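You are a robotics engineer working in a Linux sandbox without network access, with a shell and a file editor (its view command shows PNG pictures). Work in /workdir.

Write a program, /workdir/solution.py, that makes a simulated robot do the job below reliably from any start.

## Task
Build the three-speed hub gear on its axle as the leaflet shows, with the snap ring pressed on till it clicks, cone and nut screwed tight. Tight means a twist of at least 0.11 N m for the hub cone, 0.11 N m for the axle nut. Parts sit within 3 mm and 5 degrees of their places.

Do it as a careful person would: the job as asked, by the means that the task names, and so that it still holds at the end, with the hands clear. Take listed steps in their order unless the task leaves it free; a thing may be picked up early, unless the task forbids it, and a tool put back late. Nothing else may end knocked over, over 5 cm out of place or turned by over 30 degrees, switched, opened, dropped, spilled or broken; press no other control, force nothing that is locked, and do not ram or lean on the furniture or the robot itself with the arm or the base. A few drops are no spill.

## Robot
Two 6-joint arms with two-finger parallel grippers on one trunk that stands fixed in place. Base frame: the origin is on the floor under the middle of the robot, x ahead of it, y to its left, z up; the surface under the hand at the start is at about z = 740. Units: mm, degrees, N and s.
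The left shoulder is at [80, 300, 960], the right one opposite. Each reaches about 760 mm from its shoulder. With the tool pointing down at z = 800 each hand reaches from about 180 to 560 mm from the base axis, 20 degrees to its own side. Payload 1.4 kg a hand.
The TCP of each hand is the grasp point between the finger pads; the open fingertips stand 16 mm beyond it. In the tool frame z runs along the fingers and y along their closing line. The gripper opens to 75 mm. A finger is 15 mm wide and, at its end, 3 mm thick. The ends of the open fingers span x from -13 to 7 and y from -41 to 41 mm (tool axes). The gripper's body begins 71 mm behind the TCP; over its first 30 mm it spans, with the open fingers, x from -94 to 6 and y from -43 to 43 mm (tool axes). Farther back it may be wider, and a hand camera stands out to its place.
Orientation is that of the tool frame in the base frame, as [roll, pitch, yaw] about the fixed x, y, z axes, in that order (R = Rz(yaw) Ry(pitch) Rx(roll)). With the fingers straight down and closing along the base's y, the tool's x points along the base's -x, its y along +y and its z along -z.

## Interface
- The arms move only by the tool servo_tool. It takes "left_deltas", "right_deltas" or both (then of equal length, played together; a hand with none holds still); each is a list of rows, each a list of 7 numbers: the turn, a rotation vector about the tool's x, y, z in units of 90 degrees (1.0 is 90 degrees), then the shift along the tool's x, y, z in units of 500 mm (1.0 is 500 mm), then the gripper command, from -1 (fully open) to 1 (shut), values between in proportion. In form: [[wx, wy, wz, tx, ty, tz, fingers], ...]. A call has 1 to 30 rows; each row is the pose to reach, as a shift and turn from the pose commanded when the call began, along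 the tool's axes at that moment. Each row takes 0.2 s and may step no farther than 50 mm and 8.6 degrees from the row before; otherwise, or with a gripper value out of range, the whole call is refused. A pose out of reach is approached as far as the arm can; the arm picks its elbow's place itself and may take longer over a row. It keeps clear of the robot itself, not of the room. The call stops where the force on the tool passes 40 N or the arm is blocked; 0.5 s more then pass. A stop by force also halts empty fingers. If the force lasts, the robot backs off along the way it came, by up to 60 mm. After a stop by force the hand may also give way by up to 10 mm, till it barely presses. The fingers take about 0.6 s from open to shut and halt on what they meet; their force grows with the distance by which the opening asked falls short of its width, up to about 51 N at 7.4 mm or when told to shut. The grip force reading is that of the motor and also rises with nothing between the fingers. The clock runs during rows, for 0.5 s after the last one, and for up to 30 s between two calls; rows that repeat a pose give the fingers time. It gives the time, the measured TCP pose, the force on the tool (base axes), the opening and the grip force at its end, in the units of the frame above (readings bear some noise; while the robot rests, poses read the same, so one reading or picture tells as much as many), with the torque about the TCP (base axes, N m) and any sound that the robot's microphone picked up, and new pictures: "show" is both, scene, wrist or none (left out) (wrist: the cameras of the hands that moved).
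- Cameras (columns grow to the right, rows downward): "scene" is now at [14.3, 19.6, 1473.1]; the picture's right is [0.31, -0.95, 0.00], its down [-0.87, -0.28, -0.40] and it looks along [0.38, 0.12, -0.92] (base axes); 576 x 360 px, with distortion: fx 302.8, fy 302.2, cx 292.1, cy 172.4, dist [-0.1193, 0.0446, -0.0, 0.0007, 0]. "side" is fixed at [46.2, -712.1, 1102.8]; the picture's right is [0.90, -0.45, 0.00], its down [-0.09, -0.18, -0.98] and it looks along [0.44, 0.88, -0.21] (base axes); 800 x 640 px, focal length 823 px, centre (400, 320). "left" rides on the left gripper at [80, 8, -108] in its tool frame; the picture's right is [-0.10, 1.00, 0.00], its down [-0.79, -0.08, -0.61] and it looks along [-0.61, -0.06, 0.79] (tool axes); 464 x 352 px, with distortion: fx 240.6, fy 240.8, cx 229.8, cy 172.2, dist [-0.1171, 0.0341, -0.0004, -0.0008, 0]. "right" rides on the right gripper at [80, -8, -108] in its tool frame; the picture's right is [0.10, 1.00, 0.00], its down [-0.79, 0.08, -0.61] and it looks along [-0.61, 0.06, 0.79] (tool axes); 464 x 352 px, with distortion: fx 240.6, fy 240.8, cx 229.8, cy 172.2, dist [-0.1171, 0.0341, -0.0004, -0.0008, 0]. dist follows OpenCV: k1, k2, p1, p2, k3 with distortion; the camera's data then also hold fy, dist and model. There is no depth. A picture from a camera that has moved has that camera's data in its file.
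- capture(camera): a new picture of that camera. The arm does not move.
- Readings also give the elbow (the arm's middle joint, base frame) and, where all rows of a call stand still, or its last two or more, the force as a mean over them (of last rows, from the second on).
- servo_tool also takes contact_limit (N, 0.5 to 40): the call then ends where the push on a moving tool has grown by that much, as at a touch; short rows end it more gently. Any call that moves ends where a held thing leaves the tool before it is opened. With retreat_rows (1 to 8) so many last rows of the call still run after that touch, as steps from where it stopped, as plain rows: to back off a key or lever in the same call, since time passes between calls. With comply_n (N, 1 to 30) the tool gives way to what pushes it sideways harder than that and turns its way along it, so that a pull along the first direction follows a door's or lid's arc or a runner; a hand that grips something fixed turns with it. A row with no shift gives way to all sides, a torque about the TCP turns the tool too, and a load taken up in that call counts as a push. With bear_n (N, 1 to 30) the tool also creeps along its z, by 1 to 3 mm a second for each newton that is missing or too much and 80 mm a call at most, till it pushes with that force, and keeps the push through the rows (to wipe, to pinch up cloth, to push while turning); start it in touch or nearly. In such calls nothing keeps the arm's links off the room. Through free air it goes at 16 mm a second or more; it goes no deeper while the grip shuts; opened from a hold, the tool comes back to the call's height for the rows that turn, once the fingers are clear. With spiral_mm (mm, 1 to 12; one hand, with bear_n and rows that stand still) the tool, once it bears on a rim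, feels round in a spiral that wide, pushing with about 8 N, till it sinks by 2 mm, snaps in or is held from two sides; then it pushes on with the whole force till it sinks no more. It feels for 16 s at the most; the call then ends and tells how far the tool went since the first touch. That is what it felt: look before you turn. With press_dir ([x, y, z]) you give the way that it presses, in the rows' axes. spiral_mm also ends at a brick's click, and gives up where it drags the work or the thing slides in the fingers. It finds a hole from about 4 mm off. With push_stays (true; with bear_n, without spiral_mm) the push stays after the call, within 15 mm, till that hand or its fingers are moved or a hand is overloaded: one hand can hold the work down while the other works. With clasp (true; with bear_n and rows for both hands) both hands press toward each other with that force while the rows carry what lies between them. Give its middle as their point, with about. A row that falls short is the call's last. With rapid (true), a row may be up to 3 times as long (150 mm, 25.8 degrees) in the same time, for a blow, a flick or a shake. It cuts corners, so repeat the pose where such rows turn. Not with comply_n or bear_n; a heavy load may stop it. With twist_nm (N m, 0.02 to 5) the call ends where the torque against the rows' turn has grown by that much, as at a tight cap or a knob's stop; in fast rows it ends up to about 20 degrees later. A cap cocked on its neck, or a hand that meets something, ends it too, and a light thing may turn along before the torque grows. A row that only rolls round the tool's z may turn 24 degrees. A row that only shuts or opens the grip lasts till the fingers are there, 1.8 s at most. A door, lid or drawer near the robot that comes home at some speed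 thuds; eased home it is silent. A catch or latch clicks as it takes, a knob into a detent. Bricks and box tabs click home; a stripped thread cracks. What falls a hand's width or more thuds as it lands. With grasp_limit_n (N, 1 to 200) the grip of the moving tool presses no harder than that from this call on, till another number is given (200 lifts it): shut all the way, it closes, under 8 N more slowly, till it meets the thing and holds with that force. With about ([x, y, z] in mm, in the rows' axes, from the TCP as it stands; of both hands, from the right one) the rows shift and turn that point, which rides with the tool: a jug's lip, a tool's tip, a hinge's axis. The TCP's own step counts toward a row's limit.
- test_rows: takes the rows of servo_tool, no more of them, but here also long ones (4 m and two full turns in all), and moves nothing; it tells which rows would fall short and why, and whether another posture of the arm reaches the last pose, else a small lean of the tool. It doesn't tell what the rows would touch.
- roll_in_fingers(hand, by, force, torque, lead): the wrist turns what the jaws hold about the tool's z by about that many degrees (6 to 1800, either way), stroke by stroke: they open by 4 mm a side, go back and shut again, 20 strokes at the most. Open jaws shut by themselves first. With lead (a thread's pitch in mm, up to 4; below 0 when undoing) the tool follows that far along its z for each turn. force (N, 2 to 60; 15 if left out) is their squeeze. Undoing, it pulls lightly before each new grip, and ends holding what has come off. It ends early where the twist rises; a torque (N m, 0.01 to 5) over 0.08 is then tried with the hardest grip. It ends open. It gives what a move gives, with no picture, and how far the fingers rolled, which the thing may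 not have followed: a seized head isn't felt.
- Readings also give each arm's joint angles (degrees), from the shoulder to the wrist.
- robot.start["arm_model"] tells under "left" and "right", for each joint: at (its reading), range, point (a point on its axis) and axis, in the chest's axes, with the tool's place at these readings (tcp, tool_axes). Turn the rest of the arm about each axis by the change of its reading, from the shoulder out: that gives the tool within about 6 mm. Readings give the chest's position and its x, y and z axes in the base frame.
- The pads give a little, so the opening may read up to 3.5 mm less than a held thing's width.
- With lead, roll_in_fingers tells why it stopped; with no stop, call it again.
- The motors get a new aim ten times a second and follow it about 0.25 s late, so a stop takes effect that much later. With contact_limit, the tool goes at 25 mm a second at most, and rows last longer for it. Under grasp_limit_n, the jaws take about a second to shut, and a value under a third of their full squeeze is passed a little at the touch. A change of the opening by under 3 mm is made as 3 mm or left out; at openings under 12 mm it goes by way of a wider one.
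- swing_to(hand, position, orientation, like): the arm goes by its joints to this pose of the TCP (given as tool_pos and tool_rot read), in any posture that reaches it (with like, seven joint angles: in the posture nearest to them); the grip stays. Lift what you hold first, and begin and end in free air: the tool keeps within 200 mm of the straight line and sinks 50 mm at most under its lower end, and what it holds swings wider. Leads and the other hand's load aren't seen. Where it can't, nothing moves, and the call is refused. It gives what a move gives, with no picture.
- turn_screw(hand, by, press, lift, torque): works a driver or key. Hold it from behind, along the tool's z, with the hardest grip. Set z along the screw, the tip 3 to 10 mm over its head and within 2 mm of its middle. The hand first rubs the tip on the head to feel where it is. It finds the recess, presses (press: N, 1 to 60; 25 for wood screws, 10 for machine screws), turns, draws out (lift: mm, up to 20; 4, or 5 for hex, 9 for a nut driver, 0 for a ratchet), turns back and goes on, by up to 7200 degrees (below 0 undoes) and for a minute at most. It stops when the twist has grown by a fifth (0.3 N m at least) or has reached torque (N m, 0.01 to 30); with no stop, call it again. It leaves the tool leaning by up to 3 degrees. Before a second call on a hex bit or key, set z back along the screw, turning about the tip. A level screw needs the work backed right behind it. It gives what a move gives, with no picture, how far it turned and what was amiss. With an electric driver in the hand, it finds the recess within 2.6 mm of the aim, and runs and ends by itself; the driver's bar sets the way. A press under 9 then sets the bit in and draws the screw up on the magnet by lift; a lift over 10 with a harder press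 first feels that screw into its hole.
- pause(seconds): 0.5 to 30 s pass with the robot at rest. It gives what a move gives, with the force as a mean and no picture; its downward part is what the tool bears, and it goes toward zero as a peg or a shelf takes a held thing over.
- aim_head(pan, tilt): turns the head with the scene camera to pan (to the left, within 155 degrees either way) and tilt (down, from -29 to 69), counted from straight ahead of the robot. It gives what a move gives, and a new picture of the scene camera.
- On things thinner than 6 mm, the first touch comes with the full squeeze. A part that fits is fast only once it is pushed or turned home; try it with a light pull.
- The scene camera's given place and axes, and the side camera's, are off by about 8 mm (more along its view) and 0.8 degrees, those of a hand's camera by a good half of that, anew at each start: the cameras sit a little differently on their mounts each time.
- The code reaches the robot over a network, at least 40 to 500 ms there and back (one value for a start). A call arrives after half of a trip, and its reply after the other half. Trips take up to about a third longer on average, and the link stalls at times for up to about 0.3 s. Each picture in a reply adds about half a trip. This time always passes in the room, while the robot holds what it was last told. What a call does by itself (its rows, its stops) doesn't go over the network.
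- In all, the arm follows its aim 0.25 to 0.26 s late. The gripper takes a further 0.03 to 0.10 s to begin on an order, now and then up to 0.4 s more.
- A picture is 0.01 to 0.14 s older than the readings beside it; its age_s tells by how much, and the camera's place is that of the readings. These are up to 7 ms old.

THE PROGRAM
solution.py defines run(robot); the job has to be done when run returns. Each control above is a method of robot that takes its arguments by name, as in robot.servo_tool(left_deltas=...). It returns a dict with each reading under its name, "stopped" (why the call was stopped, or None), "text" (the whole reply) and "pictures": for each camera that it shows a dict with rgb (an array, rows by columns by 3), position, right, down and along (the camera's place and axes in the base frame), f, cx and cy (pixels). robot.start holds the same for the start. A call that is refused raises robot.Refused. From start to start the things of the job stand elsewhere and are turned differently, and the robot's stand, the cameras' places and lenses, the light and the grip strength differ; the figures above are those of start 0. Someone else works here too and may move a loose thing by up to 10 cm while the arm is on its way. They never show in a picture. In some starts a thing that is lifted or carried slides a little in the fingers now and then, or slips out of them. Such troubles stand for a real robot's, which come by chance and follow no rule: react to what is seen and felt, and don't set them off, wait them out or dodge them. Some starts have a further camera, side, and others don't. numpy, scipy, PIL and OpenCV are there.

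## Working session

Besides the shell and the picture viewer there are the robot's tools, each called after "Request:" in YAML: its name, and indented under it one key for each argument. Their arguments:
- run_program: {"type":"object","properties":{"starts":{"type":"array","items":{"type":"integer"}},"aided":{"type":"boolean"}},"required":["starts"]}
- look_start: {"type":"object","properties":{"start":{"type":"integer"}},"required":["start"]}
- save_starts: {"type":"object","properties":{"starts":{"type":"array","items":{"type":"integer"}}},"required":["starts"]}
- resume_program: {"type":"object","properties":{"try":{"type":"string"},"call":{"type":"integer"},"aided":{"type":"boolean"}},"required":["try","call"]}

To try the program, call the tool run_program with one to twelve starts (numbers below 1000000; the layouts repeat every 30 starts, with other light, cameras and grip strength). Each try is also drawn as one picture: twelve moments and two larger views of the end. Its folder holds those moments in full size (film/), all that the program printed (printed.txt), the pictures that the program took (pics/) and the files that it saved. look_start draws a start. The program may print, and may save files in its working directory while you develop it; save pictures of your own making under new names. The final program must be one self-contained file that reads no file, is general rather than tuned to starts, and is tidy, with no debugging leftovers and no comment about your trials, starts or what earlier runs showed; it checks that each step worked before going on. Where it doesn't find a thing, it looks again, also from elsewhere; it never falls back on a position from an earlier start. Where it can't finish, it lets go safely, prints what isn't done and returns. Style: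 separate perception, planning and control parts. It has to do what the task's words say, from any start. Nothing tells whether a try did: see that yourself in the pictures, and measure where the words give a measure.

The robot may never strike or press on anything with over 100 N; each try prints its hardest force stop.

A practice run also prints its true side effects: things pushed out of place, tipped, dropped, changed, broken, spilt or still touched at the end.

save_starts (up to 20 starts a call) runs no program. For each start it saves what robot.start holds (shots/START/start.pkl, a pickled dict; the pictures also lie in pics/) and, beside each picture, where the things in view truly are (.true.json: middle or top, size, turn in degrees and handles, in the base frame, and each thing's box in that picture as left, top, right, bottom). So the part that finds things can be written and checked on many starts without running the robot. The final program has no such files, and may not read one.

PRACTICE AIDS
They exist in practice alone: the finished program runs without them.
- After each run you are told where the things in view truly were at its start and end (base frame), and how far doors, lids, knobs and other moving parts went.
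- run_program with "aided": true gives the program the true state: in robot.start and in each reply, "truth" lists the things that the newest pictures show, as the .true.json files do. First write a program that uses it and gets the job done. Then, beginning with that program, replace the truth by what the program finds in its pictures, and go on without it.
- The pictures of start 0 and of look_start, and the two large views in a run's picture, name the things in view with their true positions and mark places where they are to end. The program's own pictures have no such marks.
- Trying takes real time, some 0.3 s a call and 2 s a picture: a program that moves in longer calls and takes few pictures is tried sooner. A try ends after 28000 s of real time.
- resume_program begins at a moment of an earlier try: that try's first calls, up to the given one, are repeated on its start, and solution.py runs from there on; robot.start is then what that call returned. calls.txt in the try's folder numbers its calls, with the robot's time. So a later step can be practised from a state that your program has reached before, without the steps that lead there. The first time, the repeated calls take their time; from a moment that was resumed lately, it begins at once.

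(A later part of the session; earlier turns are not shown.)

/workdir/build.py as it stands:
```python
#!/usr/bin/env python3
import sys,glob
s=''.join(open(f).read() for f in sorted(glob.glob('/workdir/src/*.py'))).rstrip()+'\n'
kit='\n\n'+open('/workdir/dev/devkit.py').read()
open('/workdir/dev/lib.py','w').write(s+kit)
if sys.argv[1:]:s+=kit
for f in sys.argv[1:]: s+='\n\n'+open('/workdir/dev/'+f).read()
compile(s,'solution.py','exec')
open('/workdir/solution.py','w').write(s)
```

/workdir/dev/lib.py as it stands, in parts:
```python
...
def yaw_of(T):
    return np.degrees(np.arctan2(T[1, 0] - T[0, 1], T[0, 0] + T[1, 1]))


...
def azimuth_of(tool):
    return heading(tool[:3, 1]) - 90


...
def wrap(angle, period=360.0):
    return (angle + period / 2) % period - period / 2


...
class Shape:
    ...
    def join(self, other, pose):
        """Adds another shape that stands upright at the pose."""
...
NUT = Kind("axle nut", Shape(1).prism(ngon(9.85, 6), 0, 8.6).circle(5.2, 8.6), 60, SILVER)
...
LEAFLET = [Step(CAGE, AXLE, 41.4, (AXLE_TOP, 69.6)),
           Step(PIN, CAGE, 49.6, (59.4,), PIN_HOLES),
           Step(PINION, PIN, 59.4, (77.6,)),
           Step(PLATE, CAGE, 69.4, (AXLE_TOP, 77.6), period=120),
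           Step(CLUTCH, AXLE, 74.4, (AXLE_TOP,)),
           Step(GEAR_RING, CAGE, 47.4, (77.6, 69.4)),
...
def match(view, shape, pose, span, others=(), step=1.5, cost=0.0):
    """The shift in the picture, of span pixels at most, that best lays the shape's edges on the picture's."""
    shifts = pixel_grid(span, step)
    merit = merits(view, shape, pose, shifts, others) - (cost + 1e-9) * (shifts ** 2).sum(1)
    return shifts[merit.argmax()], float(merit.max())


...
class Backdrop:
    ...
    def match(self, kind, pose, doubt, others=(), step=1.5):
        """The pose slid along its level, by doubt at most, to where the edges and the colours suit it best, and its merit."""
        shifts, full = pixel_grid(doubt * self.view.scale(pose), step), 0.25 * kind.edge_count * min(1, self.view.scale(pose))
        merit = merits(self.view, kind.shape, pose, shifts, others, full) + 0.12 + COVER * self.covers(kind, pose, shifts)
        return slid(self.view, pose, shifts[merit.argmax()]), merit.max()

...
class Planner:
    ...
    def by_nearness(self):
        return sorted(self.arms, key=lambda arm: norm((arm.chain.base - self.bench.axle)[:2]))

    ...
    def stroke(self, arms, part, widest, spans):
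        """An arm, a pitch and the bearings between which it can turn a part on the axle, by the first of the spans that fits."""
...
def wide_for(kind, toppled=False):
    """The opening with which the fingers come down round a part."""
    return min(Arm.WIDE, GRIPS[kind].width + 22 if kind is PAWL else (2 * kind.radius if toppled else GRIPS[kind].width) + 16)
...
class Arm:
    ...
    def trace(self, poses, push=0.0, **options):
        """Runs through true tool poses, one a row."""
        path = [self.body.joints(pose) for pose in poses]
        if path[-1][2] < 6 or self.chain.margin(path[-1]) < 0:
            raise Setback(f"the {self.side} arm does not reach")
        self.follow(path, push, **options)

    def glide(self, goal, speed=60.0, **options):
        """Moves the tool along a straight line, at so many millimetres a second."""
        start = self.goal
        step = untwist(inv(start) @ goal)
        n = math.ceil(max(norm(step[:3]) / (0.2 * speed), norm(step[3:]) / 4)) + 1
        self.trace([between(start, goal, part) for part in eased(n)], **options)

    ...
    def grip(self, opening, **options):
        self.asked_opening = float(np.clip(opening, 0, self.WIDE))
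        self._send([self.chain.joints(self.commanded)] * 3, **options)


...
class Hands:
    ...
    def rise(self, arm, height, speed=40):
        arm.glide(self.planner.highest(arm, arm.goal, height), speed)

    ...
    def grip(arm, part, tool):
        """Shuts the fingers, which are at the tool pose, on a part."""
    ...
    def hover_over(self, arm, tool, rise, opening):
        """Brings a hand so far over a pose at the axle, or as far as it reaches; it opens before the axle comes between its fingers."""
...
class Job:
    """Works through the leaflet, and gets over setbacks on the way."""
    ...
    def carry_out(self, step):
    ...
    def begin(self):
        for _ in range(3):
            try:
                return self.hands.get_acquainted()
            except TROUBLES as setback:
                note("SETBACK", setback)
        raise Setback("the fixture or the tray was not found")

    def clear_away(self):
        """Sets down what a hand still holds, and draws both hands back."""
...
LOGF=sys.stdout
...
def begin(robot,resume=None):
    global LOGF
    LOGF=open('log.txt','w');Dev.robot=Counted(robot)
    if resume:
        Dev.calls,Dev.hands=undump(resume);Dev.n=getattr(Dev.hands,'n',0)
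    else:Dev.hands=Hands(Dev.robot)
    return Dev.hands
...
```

View /workdir/runs/071_start267/film.png

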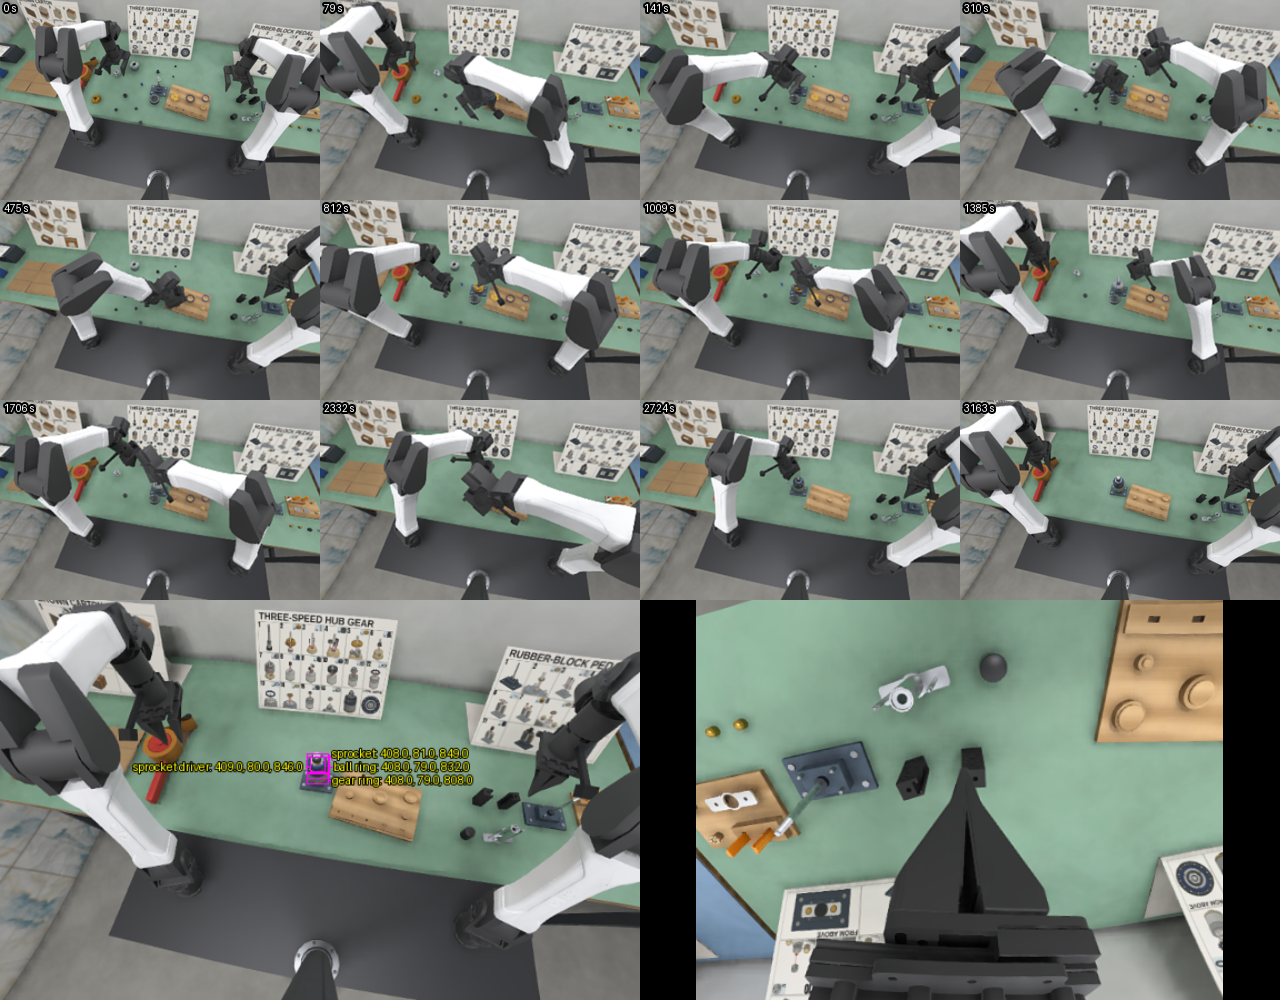

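```bash
cd /workdir; for d in runs/071_*; do echo "$d: $(grep -E 'gauge (snap ring|hub cone|axle nut)' $d/log.txt | python -c "
import sys,re
last={}
for l in sys.stdin:
    m=re.match(r'\[(\d+) c\d+\] gauge (.*?) (\d\.\d+) \[(.*?)\] tilt \[(.*?)\]',l)
    last[m[2]]=(m[1],m[3],' '.join(m[4].split()),' '.join(m[5].split()))
print(last)")"; done; tail -22 runs/071_start267/log.txt | cut -c1-200; head -3 runs/071_start267/calls.txt | cut -c1-200; head -3 runs/071_start267/moves.txt | cut -c1-300; cat src/60_arm.py
```

```text
runs/071_start240: {'snap ring': ('144', '0.81', '0.2 -0. 110.5', '-0.3 0.2'), 'hub cone': ('164', '0.69', '-0.8 -0.6 122.2', '0.2 0.1'), 'axle nut': ('175', '0.73', '-0.7 -0.6 136.4', '-0.1 -0.')}
runs/071_start243: {'snap ring': ('135', '0.78', '0.4 -0.6 110.4', '0.4 0.4'), 'hub cone': ('150', '0.69', '0.3 -0.8 121.6', '0.2 0.1'), 'axle nut': ('162', '0.62', '0.7 -0.6 135.7', '0.1 -0.1')}
runs/071_start246: {'snap ring': ('141', '0.72', '0.3 -0.2 110.9', '-0.4 -0.1'), 'hub cone': ('158', '0.6', '-0.8 -0.4 122.4', '0.3 0.'), 'axle nut': ('169', '0.62', '-1.1 -0.9 136.9', '0.1 -0.')}
runs/071_start248: {'snap ring': ('138', '0.79', '0.2 0.1 110.7', '-0.4 0.'), 'hub cone': ('154', '0.63', '-0.4 -0.1 121.9', '0.1 0.'), 'axle nut': ('165', '0.6', '-1.4 -1.4 137.3', '-0. -0.3')}
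runs/071_start254: {'snap ring': ('135', '0.8', '0.3 -0.7 110.5', '-0.1 -0.3'), 'hub cone': ('151', '0.65', '-1.5 -1.5 122.8', '-0.1 0.'), 'axle nut': ('164', '0.67', '-1.1 -1. 136.5', '-0.2 0.1')}
runs/071_start255: {'snap ring': ('142', '0.73', '0. 0.5 110.6', '-0.1 0.'), 'hub cone': ('158', '0.6', '-1.2 -0.6 122.5', '0.1 0.1'), 'axle nut': ('169', '0.7', '-1.1 -0.2 136.6', '0.1 0.')}
runs/071_start259: {'snap ring': ('152', '0.73', '-0.6 0.3 110.3', '0. 0.4'), 'hub cone': ('169', '0.62', '0.3 -0.9 122.3', '-0. 0.'), 'axle nut': ('180', '0.7', '0.6 -0.4 135.9', '-0.3 0.')}
runs/071_start264: {'snap ring': ('135', '0.71', '0.6 0.2 111.', '-0.3 -0.2'), 'hub cone': ('151', '0.66', '-0.9 -0.8 122.6', '0.1 -0.1'), 'axle nut': ('163', '0.62', '-1. -0.7 136.8', '0.1 -0.')}
runs/071_start265: {'snap ring': ('131', '0.78', '0.2 -0.9 110.8', '-0.3 -0.2'), 'hub cone': ('146', '0.69', '-1.3 -1.1 122.5', '-0.1 -0.'), 'axle nut': ('157', '0.64', '-1.1 -1.3 136.6', '0.2 -0.2')}
runs/071_start267: {'snap ring': ('141', '0.81', '0.3 -0.1 110.9', '0.2 0.4'), 'hub cone': ('157', '0.78', '-1.1 -0.6 122.8', '-0.2 0.1'), 'axle nut': ('174', '0.79', '-1. -0.3 136.7', '0.3 0.1')}
   c1733 wrung False -118.3 15.9
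[171 c1739] gauge axle nut 0.8 [ -0.7  -0.2 139.9] tilt [0.2 0. ] yaw -100.8 | [0.76 0.7  0.8 ] 0.87 
   c1741 wrung False -117.9 15.9
   c1746 wrung False -118.3 15.9
   c1751 wrung False -118.0 15.9
   c1756 wrung False -118.2 15.9
[172 c1762] gauge axle nut 0.78 [ -0.9  -0.4 138.8] tilt [-0.1 -0. ] yaw -100.9 | [0.76 0.7  0.78] 0.86 
   c1764 wrung False -118.0 15.9
   c1769 wrung False -118.3 15.9
   c1774 wrung False -118.3 15.9
   c1779 wrung False -118.0 15.9
[173 c1785] gauge axle nut 0.77 [ -1.   -0.3 137.5] tilt [0.2 0. ] yaw -99.9 | [0.75 0.72 0.77] 0.88 
   c1787 wrung False -118.1 15.9
   c1792 wrung False -117.7 15.9
  SHORT 1797 stopped stopped in row 6 (left hand): the torque grew by the amount asked; the commanded pose is now the measured one
   c1797 wrung True -11.9 16.1
  SHORT 1802 stopped stopped in row 5 (left hand): the torque grew by the amount asked; the commanded pose is now the measured one
   c1802 wrung True 1.2 15.9
[174 c1808] gauge axle nut 0.79 [ -1.   -0.3 136.7] tilt [0.3 0.1] yaw 8.5 | [0.76 0.7  0.79] 0.9 
checkpoint built20 call 1809 t 2163
   c1813 DONE
   c1813 rss 385 cpu 225.6
1 1.1 s swing_to
2 2.3 s swing_to
3 4.6 s servo_tool
3 1 0 8 45.34 12.386 87.593 90.02 -0.059 0.335 0.0 0.0 0.0 0.0 0.0 0.0 0.14 -0.31 0.06 -0.64 -0.472 0.21 45.436 12.514 87.426 89.553 -0.538 0.825 1.0 -1.0 1.0 -1.0 -1.0 -0.387
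6 1 0 10 10.34 12.386 87.593 90.02 -0.059 0.335 0.0 0.0 0.0 0.0 0.0 0.0 -0.14 -0.31 0.06 -0.64 -0.472 0.21 9.962 12.068 87.635 89.396 -0.105 0.654 -1.0 -1.0 1.0 -1.0 1.0 -1.0
9 1 0 9 -22.353 12.13 87.903 89.886 1.273 -7.243 0.0 0.0 0.0 0.0 0.0 0.0 -0.14 -0.31 0.06 -0.64 0.53 -0.57 -22.387 11.738 87.985 89.478 1.373 -7.193 -1.0 -1.0 1.0 0.363 1.0 -1.0
# ---------------------------------------------------------------------------
# Control: one arm
# ---------------------------------------------------------------------------

class Setback(Exception):
    """A step did not go as planned; it may be tried again."""


def camera_pose(picture):
    axes = np.array([picture["right"], picture["down"], picture["along"]], float).T
    return frame(picture["position"], Rotation.from_matrix(axes).as_matrix())


class Arm:
    """Moves one hand to true poses, making up for the friction and the softness of its joints."""

    LOST_MOTION = np.array([0.03, 0.26, 0.02, 0.58, 0.45, 0.5]) + BACKLASH
    STIFFNESS = np.radians([250, 250, 300, 10, 10, 10])
    WIDE = 75.0

    def __init__(self, robot, side):
        self.robot, self.side = robot, side
        self.sign = 1 if side == "left" else -1
        self.chain = Chain(robot.start["arm_model"][side], np.array(robot.start["chest position"]))
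        self.reply = robot.start
        self.commanded = self.reading
        self.body = Body(self.chain, inv(self.reading) @ camera_pose(robot.start["pictures"][side]))
        self.aim, self.lead, self.trim = self.chain.joints(self.reading), np.zeros(6), np.zeros(6)
        self.play, self.barred = np.zeros(6), []
        self.asked_opening, self.heard = self.WIDE, ""
        self.other = self.load = self.hold = None
        self.rest = self.outlook(-20, 300, 975, 0)

    @property
    def reading(self):
        R = Rotation.from_euler("xyz", self.reply[self.side + "_tool_rot"], degrees=True).as_matrix()
        return frame(self.reply[self.side + "_tool_pos"], R)

    @property
    def posture(self):
        return Posture(self.chain.joints(self.reading), self.play)

    @property
    def tool(self):
        return self.body.tool(self.posture)

    @property
    def opening(self):
        return self.reply[self.side + "_opening"]

    @property
    def gripping(self):
        return self.asked_opening == 0 and self.opening > 1.5

    @property
    def fell_short(self):
        return any(key.startswith(self.side + " hand") for key in self.reply)

    @property
    def clicked(self):
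        return "snap" in self.heard or "click" in self.heard

    @property
    def stance(self):
        return Stance(self.body, self.posture, self.opening)

    def outlook(self, inward, reach, height, pitch, twisted=0):
        """Joint readings for a pose given by its bearing toward the other arm and its distance from the shoulder."""
        position = np.r_[self.chain.base[:2] + direction(-self.sign * inward)[:2] * reach, height]
        return self.chain.joints(leaning(position, -self.sign * (inward + twisted), pitch))

    def _take(self, reply):
        before = self.posture.joints
        self.reply = self.other.reply = reply
        self.heard += str(reply.get("heard", ""))
        self.play = np.clip(self.play + (self.posture.joints - before) / BACKLASH, -1, 1)
        return reply

    def look(self, still=False):
        if not still:
            self._take(self.robot.pause(seconds=0.5))
        picture = self.robot.capture(camera=self.side)["pictures"][self.side]
        return HandView(picture, self.stance, self.other.stance)

    def reset(self, joints):
        """Swings to the joint readings through free air, which also makes the commanded pose known."""
        goal = self.chain.tool(joints)
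        angles = Rotation.from_matrix(goal[:3, :3]).as_euler("xyz", degrees=True)
        try:
            self._take(self.robot.swing_to(hand=self.side, position=goal[:3, 3].tolist(), orientation=angles.tolist()))
        except self.robot.Refused:
            return
        self.commanded, self.aim, self.lead = goal, joints, np.zeros(6)
        self._check()

    def _check(self):
        """Raises a setback if the last move did not run to its end."""
        if self.reply["stopped"] or self.fell_short:
            self.commanded = self.reading
            self.aim, self.lead, self.trim = self.chain.joints(self.reading), np.zeros(6), np.zeros(6)
            raise Setback(f"the {self.side} arm stopped: {self.reply['stopped'] or 'out of reach'}")

    def _rows(self, poses):
        steps = [untwist(inv(self.commanded) @ pose) for pose in poses]
        fingers = 1 - 2 * self.asked_opening / self.WIDE
        return {self.side + "_deltas": [[*(step[3:] / 90).tolist(), *(step[:3] / 500).tolist(), fingers] for step in steps]}

    def _send(self, commands, **options):
        """Plays joint commands as rows."""
        poses = [self.commanded]
        for goal in map(self.chain.tool, commands):
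            step = untwist(inv(poses[-1]) @ goal)
            n, start = math.ceil(max(norm(step[:3]) / 45, norm(step[3:]) / 8, 1)), poses[-1]
            poses += [between(start, goal, (k + 1) / n) for k in range(n)]
        for first in range(1, len(poses), 30):
            chunk = poses[first:first + 30]
            try:
                self._take(self.robot.servo_tool(**self._rows(chunk), show="none", **options))
            except self.robot.Refused as refusal:
                raise Setback(f"a move of the {self.side} arm was refused: {refusal}") from refusal
            self.commanded = chunk[-1]
            self._check()

    def rehearse(self, *stops):
        """Whether the robot would let the arm swing through the joint readings, as far as its own body goes."""
        path = [a + (b - a) * k / 3 for a, b in zip((self.aim, *stops), stops) for k in (1, 2, 3)]
        try:
            return "robot's body" not in self.robot.test_rows(**self._rows(map(self.chain.tool, path)))["text"]
        except self.robot.Refused:
            return True

    def follow(self, path, push=0.0, **options):
        """Runs through joint readings, one a row, and pushes down with so many newtons; it turns back where the way is barred."""
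        commands, run, start = [], np.zeros(6), self.aim
        for joints, force in zip(path, np.broadcast_to(push, len(path))):
            step = joints + self.trim - self.aim
            self.lead = np.clip(self.lead + 8 * step, -self.LOST_MOTION, self.LOST_MOTION)
            self.aim, run = joints + self.trim, np.where(step * run < 0, step, run + step)
            commands.append(self.aim + self.lead + self.chain.torques(joints, -force * UP) / self.STIFFNESS)
        try:
            self._send(commands, **options)
        except Setback:
            if self.fell_short or "blocked" in str(self.reply["stopped"]):
                self.barred.append(self.aim)
                self._send([*commands[:np.argmin(np.abs(commands - self.aim).max(1))][::-1], start])
                self.aim = start
            raise
        self.play = np.where(np.abs(run) > 0.8, np.sign(run), self.play)

    def swing(self, *stops):
        """Moves by the joints through the stops, easing in and out."""
        stops = np.array([self.aim - self.trim, *stops])
        self.trim = self.trim * (self.load is not None) * (0, 0, 0, 1, 0, 0)
        way = np.r_[0, np.cumsum(np.abs(np.diff(stops, axis=0)).max(1) + 1e-6)]
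        parts = eased(math.ceil(way[-1] / 5) + 2) * way[-1]
        self.follow(np.array([np.interp(parts, way, joint) for joint in stops.T]).T)

    @property
    def goal(self):
        """The true pose that the tool was last sent to."""
        return self.body.tool_at(self.aim - self.trim)

    def trace(self, poses, push=0.0, **options):
        """Runs through true tool poses, one a row."""
        path = [self.body.joints(pose) for pose in poses]
        if path[-1][2] < 6 or self.chain.margin(path[-1]) < 0:
            raise Setback(f"the {self.side} arm does not reach")
        self.follow(path, push, **options)

    def glide(self, goal, speed=60.0, **options):
        """Moves the tool along a straight line, at so many millimetres a second."""
        start = self.goal
        step = untwist(inv(start) @ goal)
        n = math.ceil(max(norm(step[:3]) / (0.2 * speed), norm(step[3:]) / 4)) + 1
        self.trace([between(start, goal, part) for part in eased(n)], **options)

    def learn(self, share=0.7):
        """Takes a share of what the joints fall short of their aim in free air into the trim."""
        change = share * (self.aim - self.trim - self.body.joints(self.tool))
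        self.trim = np.clip(self.trim + change, -4, 4)

    def settle(self, goal, within=1.0, tries=2, speed=60.0):
        """Glides to a pose in free air and trims the joints till the readings agree."""
        self.glide(goal, speed)
        for _ in range(tries):
            if norm(apply(self.tool, FINGERTIP[0]) - apply(goal, FINGERTIP[0])) < within:
                break
            self.learn()
            self.trace([goal] * 2)

    def grip(self, opening, **options):
        self.asked_opening = float(np.clip(opening, 0, self.WIDE))
        self._send([self.chain.joints(self.commanded)] * 3, **options)


def eased(n):
    parts = np.arange(1, n + 1) / n
    return parts - 0.7 * np.sin(2 * np.pi * parts) / (2 * np.pi)
```

```bash
cd /workdir; for d in runs/070_* runs/071_*; do echo "$d $(grep -E ' screw | wrung ' $d/log.txt | awk '{if($2=="screw")printf " |"; else if($3=="True")printf " T(%s)",$4; else {printf "."; }}')"; done; grep -il "crack" runs/07*/log.txt runs/07*/calls.txt; grep -h "HEARD\|heard" runs/071_*/log.txt | sed 's/c[0-9]*//; s/[0-9]\+//' | sort | uniq -c | head; sed -n 46,54p dev/devkit.py; sed -n 1,33p dev/devkit.py
```

```text
runs/070_start211  |.......... T(-100.0) T(-16.7) |................. T(-111.9) T(-2.2)
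runs/070_start212  |.......... T(-121.3) T(0.7) |.................. T(-30.0) T(1.3)
runs/070_start214  |.......... T(-98.6) T(-4.6) |................. T(-110.8) T(0.5)
runs/070_start215  |............ T(-6.2) T(1.4) |.................. T(-10.5) T(0.6)
runs/070_start216 
runs/070_start223  |.......... T(-117.1) T(-2.8) |................. T(-114.1) T(1.1)
runs/070_start225 
runs/070_start226  |.......... T(-111.0) T(-21.5) |.................. T(-10.7) T(1.4)
runs/070_start230  |.......... T(-106.4) T(-16.4) |................. T(-109.3) T(-1.2)
runs/070_start237 
runs/071_start240  |.......... T(-88.9) T(-0.6) |.................. T(-9.0) T(1.1)
runs/071_start243  |.......... T(-94.3) T(-5.5) |.................. T(-25.2) T(0.4)
runs/071_start246  |........... T(-107.2) T(-17.0) |................. T(-106.8) T(-10.3)
runs/071_start248  |.......... T(-105.2) T(-18.0) |.................. T(1.0) T(1.5)
runs/071_start254  |.......... T(-101.5) T(-9.1) |.................. T(-13.4) T(1.9)
runs/071_start255  |.......... T(-89.7) T(0.6) |.................. T(-9.9) T(1.7)
runs/071_start259  |.......... T(-109.2) T(1.3) |.................. T(0.7) T(1.1)
runs/071_start264  |.......... T(-111.5) T(0.5) |................. T(-116.7) T(0.6)
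runs/071_start265  |.......... T(-120.6) T(-0.9) |................. T(-117.2) T(0.4)
runs/071_start267  |.......... T(-107.7) T(-22.1) |.................. T(-11.9) T(1.2)
     10   TEXT  heard: snap
      1   TEXT  heard: thud
def _follow(s,path,*a,_f=Arm.follow,**k):
    _f(s,path,*a,**k)
    with open('moves.txt','a') as f:print(Dev.calls,s.sign,int(s.load is not None),len(path),*np.r_[s.aim,s.trim,s.lead,s.posture.joints,s.play].round(3),file=f)
Arm.follow=_follow
def _measure(s,*a,_f=Gauge.measure):
    if Dev.robot:dump((s,a),f'g{Dev.n+1:03d}.pkl')
    return _f(s,*a)
Gauge.measure=_measure
Arm.heard=""
import pickle,sys,os,time,copyreg,traceback
np.set_printoptions(precision=2,suppress=True,linewidth=200)
NAMED={k:v for k,v in globals().items() if isinstance(v,(Kind,Shape))}
NAMED.update({k+'.shape':v.shape for k,v in list(NAMED.items()) if isinstance(v,Kind)})
NAME_OF={id(v):k for k,v in NAMED.items()}
class Dev: calls=0;robot=None;hands=None;shots=[];n=0;t0=time.time()
class Counted:
    def __init__(s,r):s.r=r;s.start=r.start;s.Refused=r.Refused
    def __getattr__(s,k):
        def f(**kw):
            try:o=getattr(s.r,k)(**kw)
            except s.Refused as e:print('  REFUSED',k,e,file=LOGF);raise
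            Dev.calls+=1
            for key in o:
                if key.startswith(('left hand','right hand')) or key=='stopped' and o[key]:print('  SHORT',Dev.calls,key,o[key],file=LOGF)
            for line in o.get('text','').splitlines():
                if line.strip() and not line.startswith(('left_','right_','clock','chest','head pan','left joints','right joints','stops so far','hardest press','stopped in')) and k!='capture' and line!='every row is in reach':print('  TEXT',Dev.calls,line[:200],file=LOGF)
            return o
        return f
class P(pickle.Pickler):
    def persistent_id(s,o):
        if isinstance(o,Counted):return 'robot'
        if isinstance(o,type) and globals().get(o.__name__) is o:return 'class '+o.__name__
        return NAME_OF.get(id(o))
    def reducer_override(s,o):
        if isinstance(o,View):return(object.__new__,(type(o),),{k:v for k,v in o.__dict__.items() if k not in('image','slopes','contrast','clear')})
        if isinstance(o,Shape):return(object.__new__,(type(o),),{k:v for k,v in o.__dict__.items() if k not in('cloud','hulls')})
        return NotImplemented
class U(pickle.Unpickler):
    def persistent_load(s,k):return Dev.robot if k=='robot' else globals()[k[6:]] if k.startswith('class ') else NAMED[k]
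def dump(o,f):
    with open(f,'wb') as h:P(h,4).dump(o)
def undump(f):return U(open(f,'rb')).load()
```

```bash
cd /workdir; grep -n "checkpoint built19\|checkpoint built20" runs/071_start267/log.txt; cat > dev/x5.py <<'E'
def probe(h,part):
    arm,pitch,low,high=h.planner.stroke(h.planner.by_nearness(),part,65,[120,90,60])
    tool=functools.partial(h.planner.on_axle,part,pitch=pitch)
    mid=(low+high)/2
    start=mid+wrap(yaw_of(part.pose)-mid,60) if part.kind is NUT else mid
    h.hover_over(arm,tool(start+8),30,wide_for(part.kind));arm.glide(tool(start+8),30)
    for shut in (0,1):
        arm.trace([tool(a) for a in (start+4,start+8,start+8,start+5,start+2,start,start)])
        if shut:arm.grip(0,grasp_limit_n=60)
        out=[]
        for a in np.arange(0,9.1,0.75):
            arm.trace([tool(start-a)]*3,3)
            t=arm.reply[arm.side+'_wrist_torque']
            out.append((float(a),round(float(wrap(start-azimuth_of(arm.tool))),2),t[2]))
            if shut and abs(t[2]-base[len(out)-1][2])>0.4:break
        print(part.kind.name,'shut' if shut else 'open',out,file=LOGF,flush=True)
        base=out
    arm.trace([arm.tool]*2);arm.grip(wide_for(part.kind));h.rise(arm,40,100)
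def run(robot):
    h=begin(robot,'/workdir/runs/071_start267/cp_built19.pkl')
    probe(h,h.bench.built[-1])
    Job(h).carry_out(LEAFLET[-1])
    probe(h,h.bench.built[-1])
    Job(h).clear_away()
E
./build.py x5.py
```

```text
497:checkpoint built19 call 1498 t 1840
571:checkpoint built20 call 1809 t 2163
```

Request:
resume_program:
  try: "071_start267"
  call: 1498

```text
start 267: the program ran to its end; ended at 3253 s after 377 calls; force stops 0; side effects: none; picture: runs/072_start267/film.png
truly, at the start (base frame, mm): planet cage middle [292.0, 432.0, 749.0], turned -11.0 degrees; pinion pin middle [319.0, 5.0, 764.0], turned -99.0 degrees; planet pinion middle [251.0, 295.0, 745.0], turned -128.0 degrees; pinion pin middle [313.0, -34.0, 764.0], turned -99.0 degrees; planet pinion middle [204.0, 142.0, 745.0], turned 57.0 degrees; pinion pin middle [307.0, -74.0, 764.0], turned -99.0 degrees; planet pinion middle [276.0, 185.0, 745.0], turned -122.0 degrees; cage plate middle [374.0, -19.0, 762.0], turned -59.0 degrees; sliding clutch middle [540.0, 109.0, 749.0], turned 98.0 degrees; gear ring middle [551.0, 262.0, 760.0], turned -106.0 degrees; clutch spring middle [431.0, 188.0, 749.0], turned -179.0 degrees; pawl middle [603.0, 4.0, 747.0], turned -99.0 degrees; pawl middle [522.0, 9.0, 747.0], turned 49.0 degrees; ball ring middle [347.0, 94.0, 750.0], turned 42.0 degrees; sprocket driver middle [485.0, 363.0, 754.0], turned 119.0 degrees; sprocket middle [380.0, -105.0, 762.0], turned -89.0 degrees
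truly, at the end (base frame, mm): planet cage middle [408.0, 80.0, 791.0], turned 32.0 degrees; pinion pin middle [400.0, 66.0, 804.0], turned 28.0 degrees; planet pinion middle [424.0, 79.0, 805.0], turned -46.0 degrees; pinion pin middle [400.0, 94.0, 804.0], turned -77.0 degrees; planet pinion middle [400.0, 66.0, 805.0], turned 111.0 degrees; pinion pin middle [424.0, 80.0, 804.0], turned 156.0 degrees; planet pinion middle [401.0, 94.0, 805.0], turned 83.0 degrees; cage plate middle [408.0, 80.0, 812.0], turned 26.0 degrees; sliding clutch middle [408.0, 80.0, 824.0], turned 101.0 degrees; gear ring middle [408.0, 79.0, 808.0], turned 32.0 degrees; clutch spring middle [408.0, 80.0, 843.0], turned -175.0 degrees; pawl middle [418.0, 65.0, 829.0], turned -148.0 degrees; ball ring middle [408.0, 79.0, 832.0], turned 40.0 degrees; sprocket driver middle [409.0, 80.0, 846.0], turned 57.0 degrees; sprocket middle [408.0, 81.0, 849.0], turned -64.0 degrees; hub ball race middle [408.0, 80.0, 859.0], turned -72.0 degrees
```

```bash
cd /workdir; grep -E "open \[|shut \[|wrung True|TEXT|SETBACK" runs/072_start267/log.txt | cut -c1-420
```

```text
hub cone open [(0.0, -0.01, -0.04), (0.75, 0.44, 0.07), (1.5, 1.48, 0.04), (2.25, 2.31, 0.05), (3.0, 2.84, 0.02), (3.75, 3.77, 0.06), (4.5, 4.21, 0.05), (5.25, 5.33, 0.05), (6.0, 5.72, 0.04), (6.75, 6.69, 0.04), (7.5, 7.41, 0.04), (8.25, 8.25, 0.06), (9.0, 8.88, 0.04)]
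hub cone shut [(0.0, 0.04, 0.02), (0.75, 0.38, 0.09), (1.5, 0.58, 0.19), (2.25, 0.8, 0.25), (3.0, 1.18, 0.32), (3.75, 1.75, 0.39), (4.5, 2.12, 0.52)]
  TEXT 1591 heard: thud
   c1591 SETBACK the left arm stopped: stopped in row 11 (left hand): the held thing left the tool; the commanded pose is now the measured one
   c1828 wrung True -113.3 15.9
   c1833 wrung True 1.4 15.9
axle nut open [(0.0, 0.02, 0.01), (0.75, 0.85, 0.03), (1.5, 1.23, 0.03), (2.25, 2.19, 0.05), (3.0, 2.94, 0.03), (3.75, 3.53, 0.03), (4.5, 4.48, 0.06), (5.25, 5.24, 0.01), (6.0, 5.95, 0.05), (6.75, 6.9, 0.06), (7.5, 7.46, 0.07), (8.25, 8.49, 0.01), (9.0, 8.76, 0.07)]
axle nut shut [(0.0, 0.01, 0.11), (0.75, 0.01, 0.19), (1.5, 0.21, 0.25), (2.25, 0.25, 0.33), (3.0, 0.45, 0.43), (3.75, 1.04, 0.47)]
```

```bash
cd /workdir; grep -nE "\b(note|checkpoint|dump)\(|Dev\." src/*.py | cut -c1-170; cat dev/lint.py; cat src/00_head.py
```

```text
src/48_survey.py:252:            note("stock", part.kind.name, score, part.middle, tilt_of(part.pose), yaw_of(part.pose))
src/49_gauging.py:217:            note("nearby", found.score, other.score, other.samples, tilt_of(other.pose))
src/49_gauging.py:222:        note("locate", self.part, self.views, found.score, found.pose, round(self.credit, 2))
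src/70_handling.py:63:        dump((views, close, calibration), "survey.pkl")
src/70_handling.py:67:        checkpoint("survey")
src/70_handling.py:114:            note("closing in", miss)
src/70_handling.py:152:        note("gripped", arm.opening, width, width_in(part.kind, holds[0]))
src/70_handling.py:168:            note("down", height, (arm.tool @ arm.hold - arm.goal @ arm.hold)[:3, 3])
src/70_handling.py:187:        note("gauge", part or free[-1], views, gauge.riders[part or free[-1]].score, None if good else gauge.riders[part or free[-1]].pose, "|", np
src/70_handling.py:223:        note("turn", arm.side, angle, low, high, count)
src/70_handling.py:231:            note("gripped", arm.opening, grip.width)
src/70_handling.py:234:            note("turned", untwist(inv(arm.goal) @ arm.tool), yaw_of(part.pose))
src/70_handling.py:262:        note("hold", untwist(arm.hold)[:3], untwist(inv(grasp(Part(step.kind, upright(UP * 900)), 0, pitch_of(arm.tool))) @ upright(UP * 900))[:3])
src/70_handling.py:273:            note("lined", miss)
src/70_handling.py:301:            note("ENTER", part.kind.name, entry, reached, arm.reply[arm.side + "_wrist_force"])
src/70_handling.py:331:            note("SEAT", part.kind.name, (arm.tool @ hold - seat)[:3, 3], arm.reply[arm.side + "_wrist_force"])
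src/70_handling.py:356:        note("detour", part.kind.name, way.arm.side, pitch_of(way.pick), self.planner.askew(way.arm, way.pick), way.place[:3, 3], self.planner.aske
src/70_handling.py:370:        note("way", step.kind.name, way.arm.side, pitch_of(way.pick), self.planner.askew(way.arm, way.pick), self.planner.askew(way.arm, way.place)
src/70_handling.py:382:        checkpoint(f"over{len(self.bench.built)}_{Dev.calls}", (arm, site, hold))
src/70_handling.py:394:        note("aside", pitch, axis)
src/70_handling.py:431:        dump(views, f"sweep{Dev.calls}.pkl")
src/70_handling.py:461:        note("revisit", part, views, score, None, np.array([one[0] for one in seen]))
src/70_handling.py:484:                note("push", push, (arm.tool - tool)[:3, 3], arm.reply[arm.side + "_wrist_force"])
src/70_handling.py:502:        note("wrung", resisted, wrap(azimuth_of(arm.tool) - azimuth_of(tools[0])), arm.opening)
src/70_handling.py:512:        note("screw", arm.side, pitch, low, high)
src/70_handling.py:543:        checkpoint(f"built{len(self.bench.built) - 1}")
src/80_job.py:60:                    checkpoint(f"recovered{Dev.calls}")
src/80_job.py:64:                note("SETBACK", setback)
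src/80_job.py:65:                checkpoint(f"setback{Dev.calls}")
src/80_job.py:76:                note("SETBACK", setback)
import ast,builtins,sys
src=open(sys.argv[1]).read();t=ast.parse(src)
defined=set(dir(builtins))
for n in ast.walk(t):
    if isinstance(n,(ast.FunctionDef,ast.ClassDef)):defined.add(n.name)
    elif isinstance(n,ast.Name) and isinstance(n.ctx,ast.Store):defined.add(n.id)
    elif isinstance(n,ast.arg):defined.add(n.arg)
    elif isinstance(n,ast.alias):defined.add((n.asname or n.name).split('.')[0])
    elif isinstance(n,ast.ExceptHandler) and n.name:defined.add(n.name)
used={n.id for n in ast.walk(t) if isinstance(n,ast.Name) and isinstance(n.ctx,ast.Load)}
attrs={n.attr for n in ast.walk(t) if isinstance(n,ast.Attribute)}
print('undefined',used-defined)
print('unused',[n.name for n in ast.walk(t) if isinstance(n,(ast.FunctionDef,ast.ClassDef)) and n.name not in used|attrs and not n.name.startswith('__')])
import re
print('self-calls',sorted({m for m in re.findall(r'(?:self|hands|bench|planner|arm)\.([a-z_]+)\(',src)}-defined))
"""Builds the three-speed hub gear on its axle."""

import collections
import contextlib
import functools
import itertools
import math

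import cv2
import numpy as np
from scipy.linalg import block_diag
from scipy.spatial import ConvexHull, cKDTree
from scipy.spatial.transform import Rotation
```

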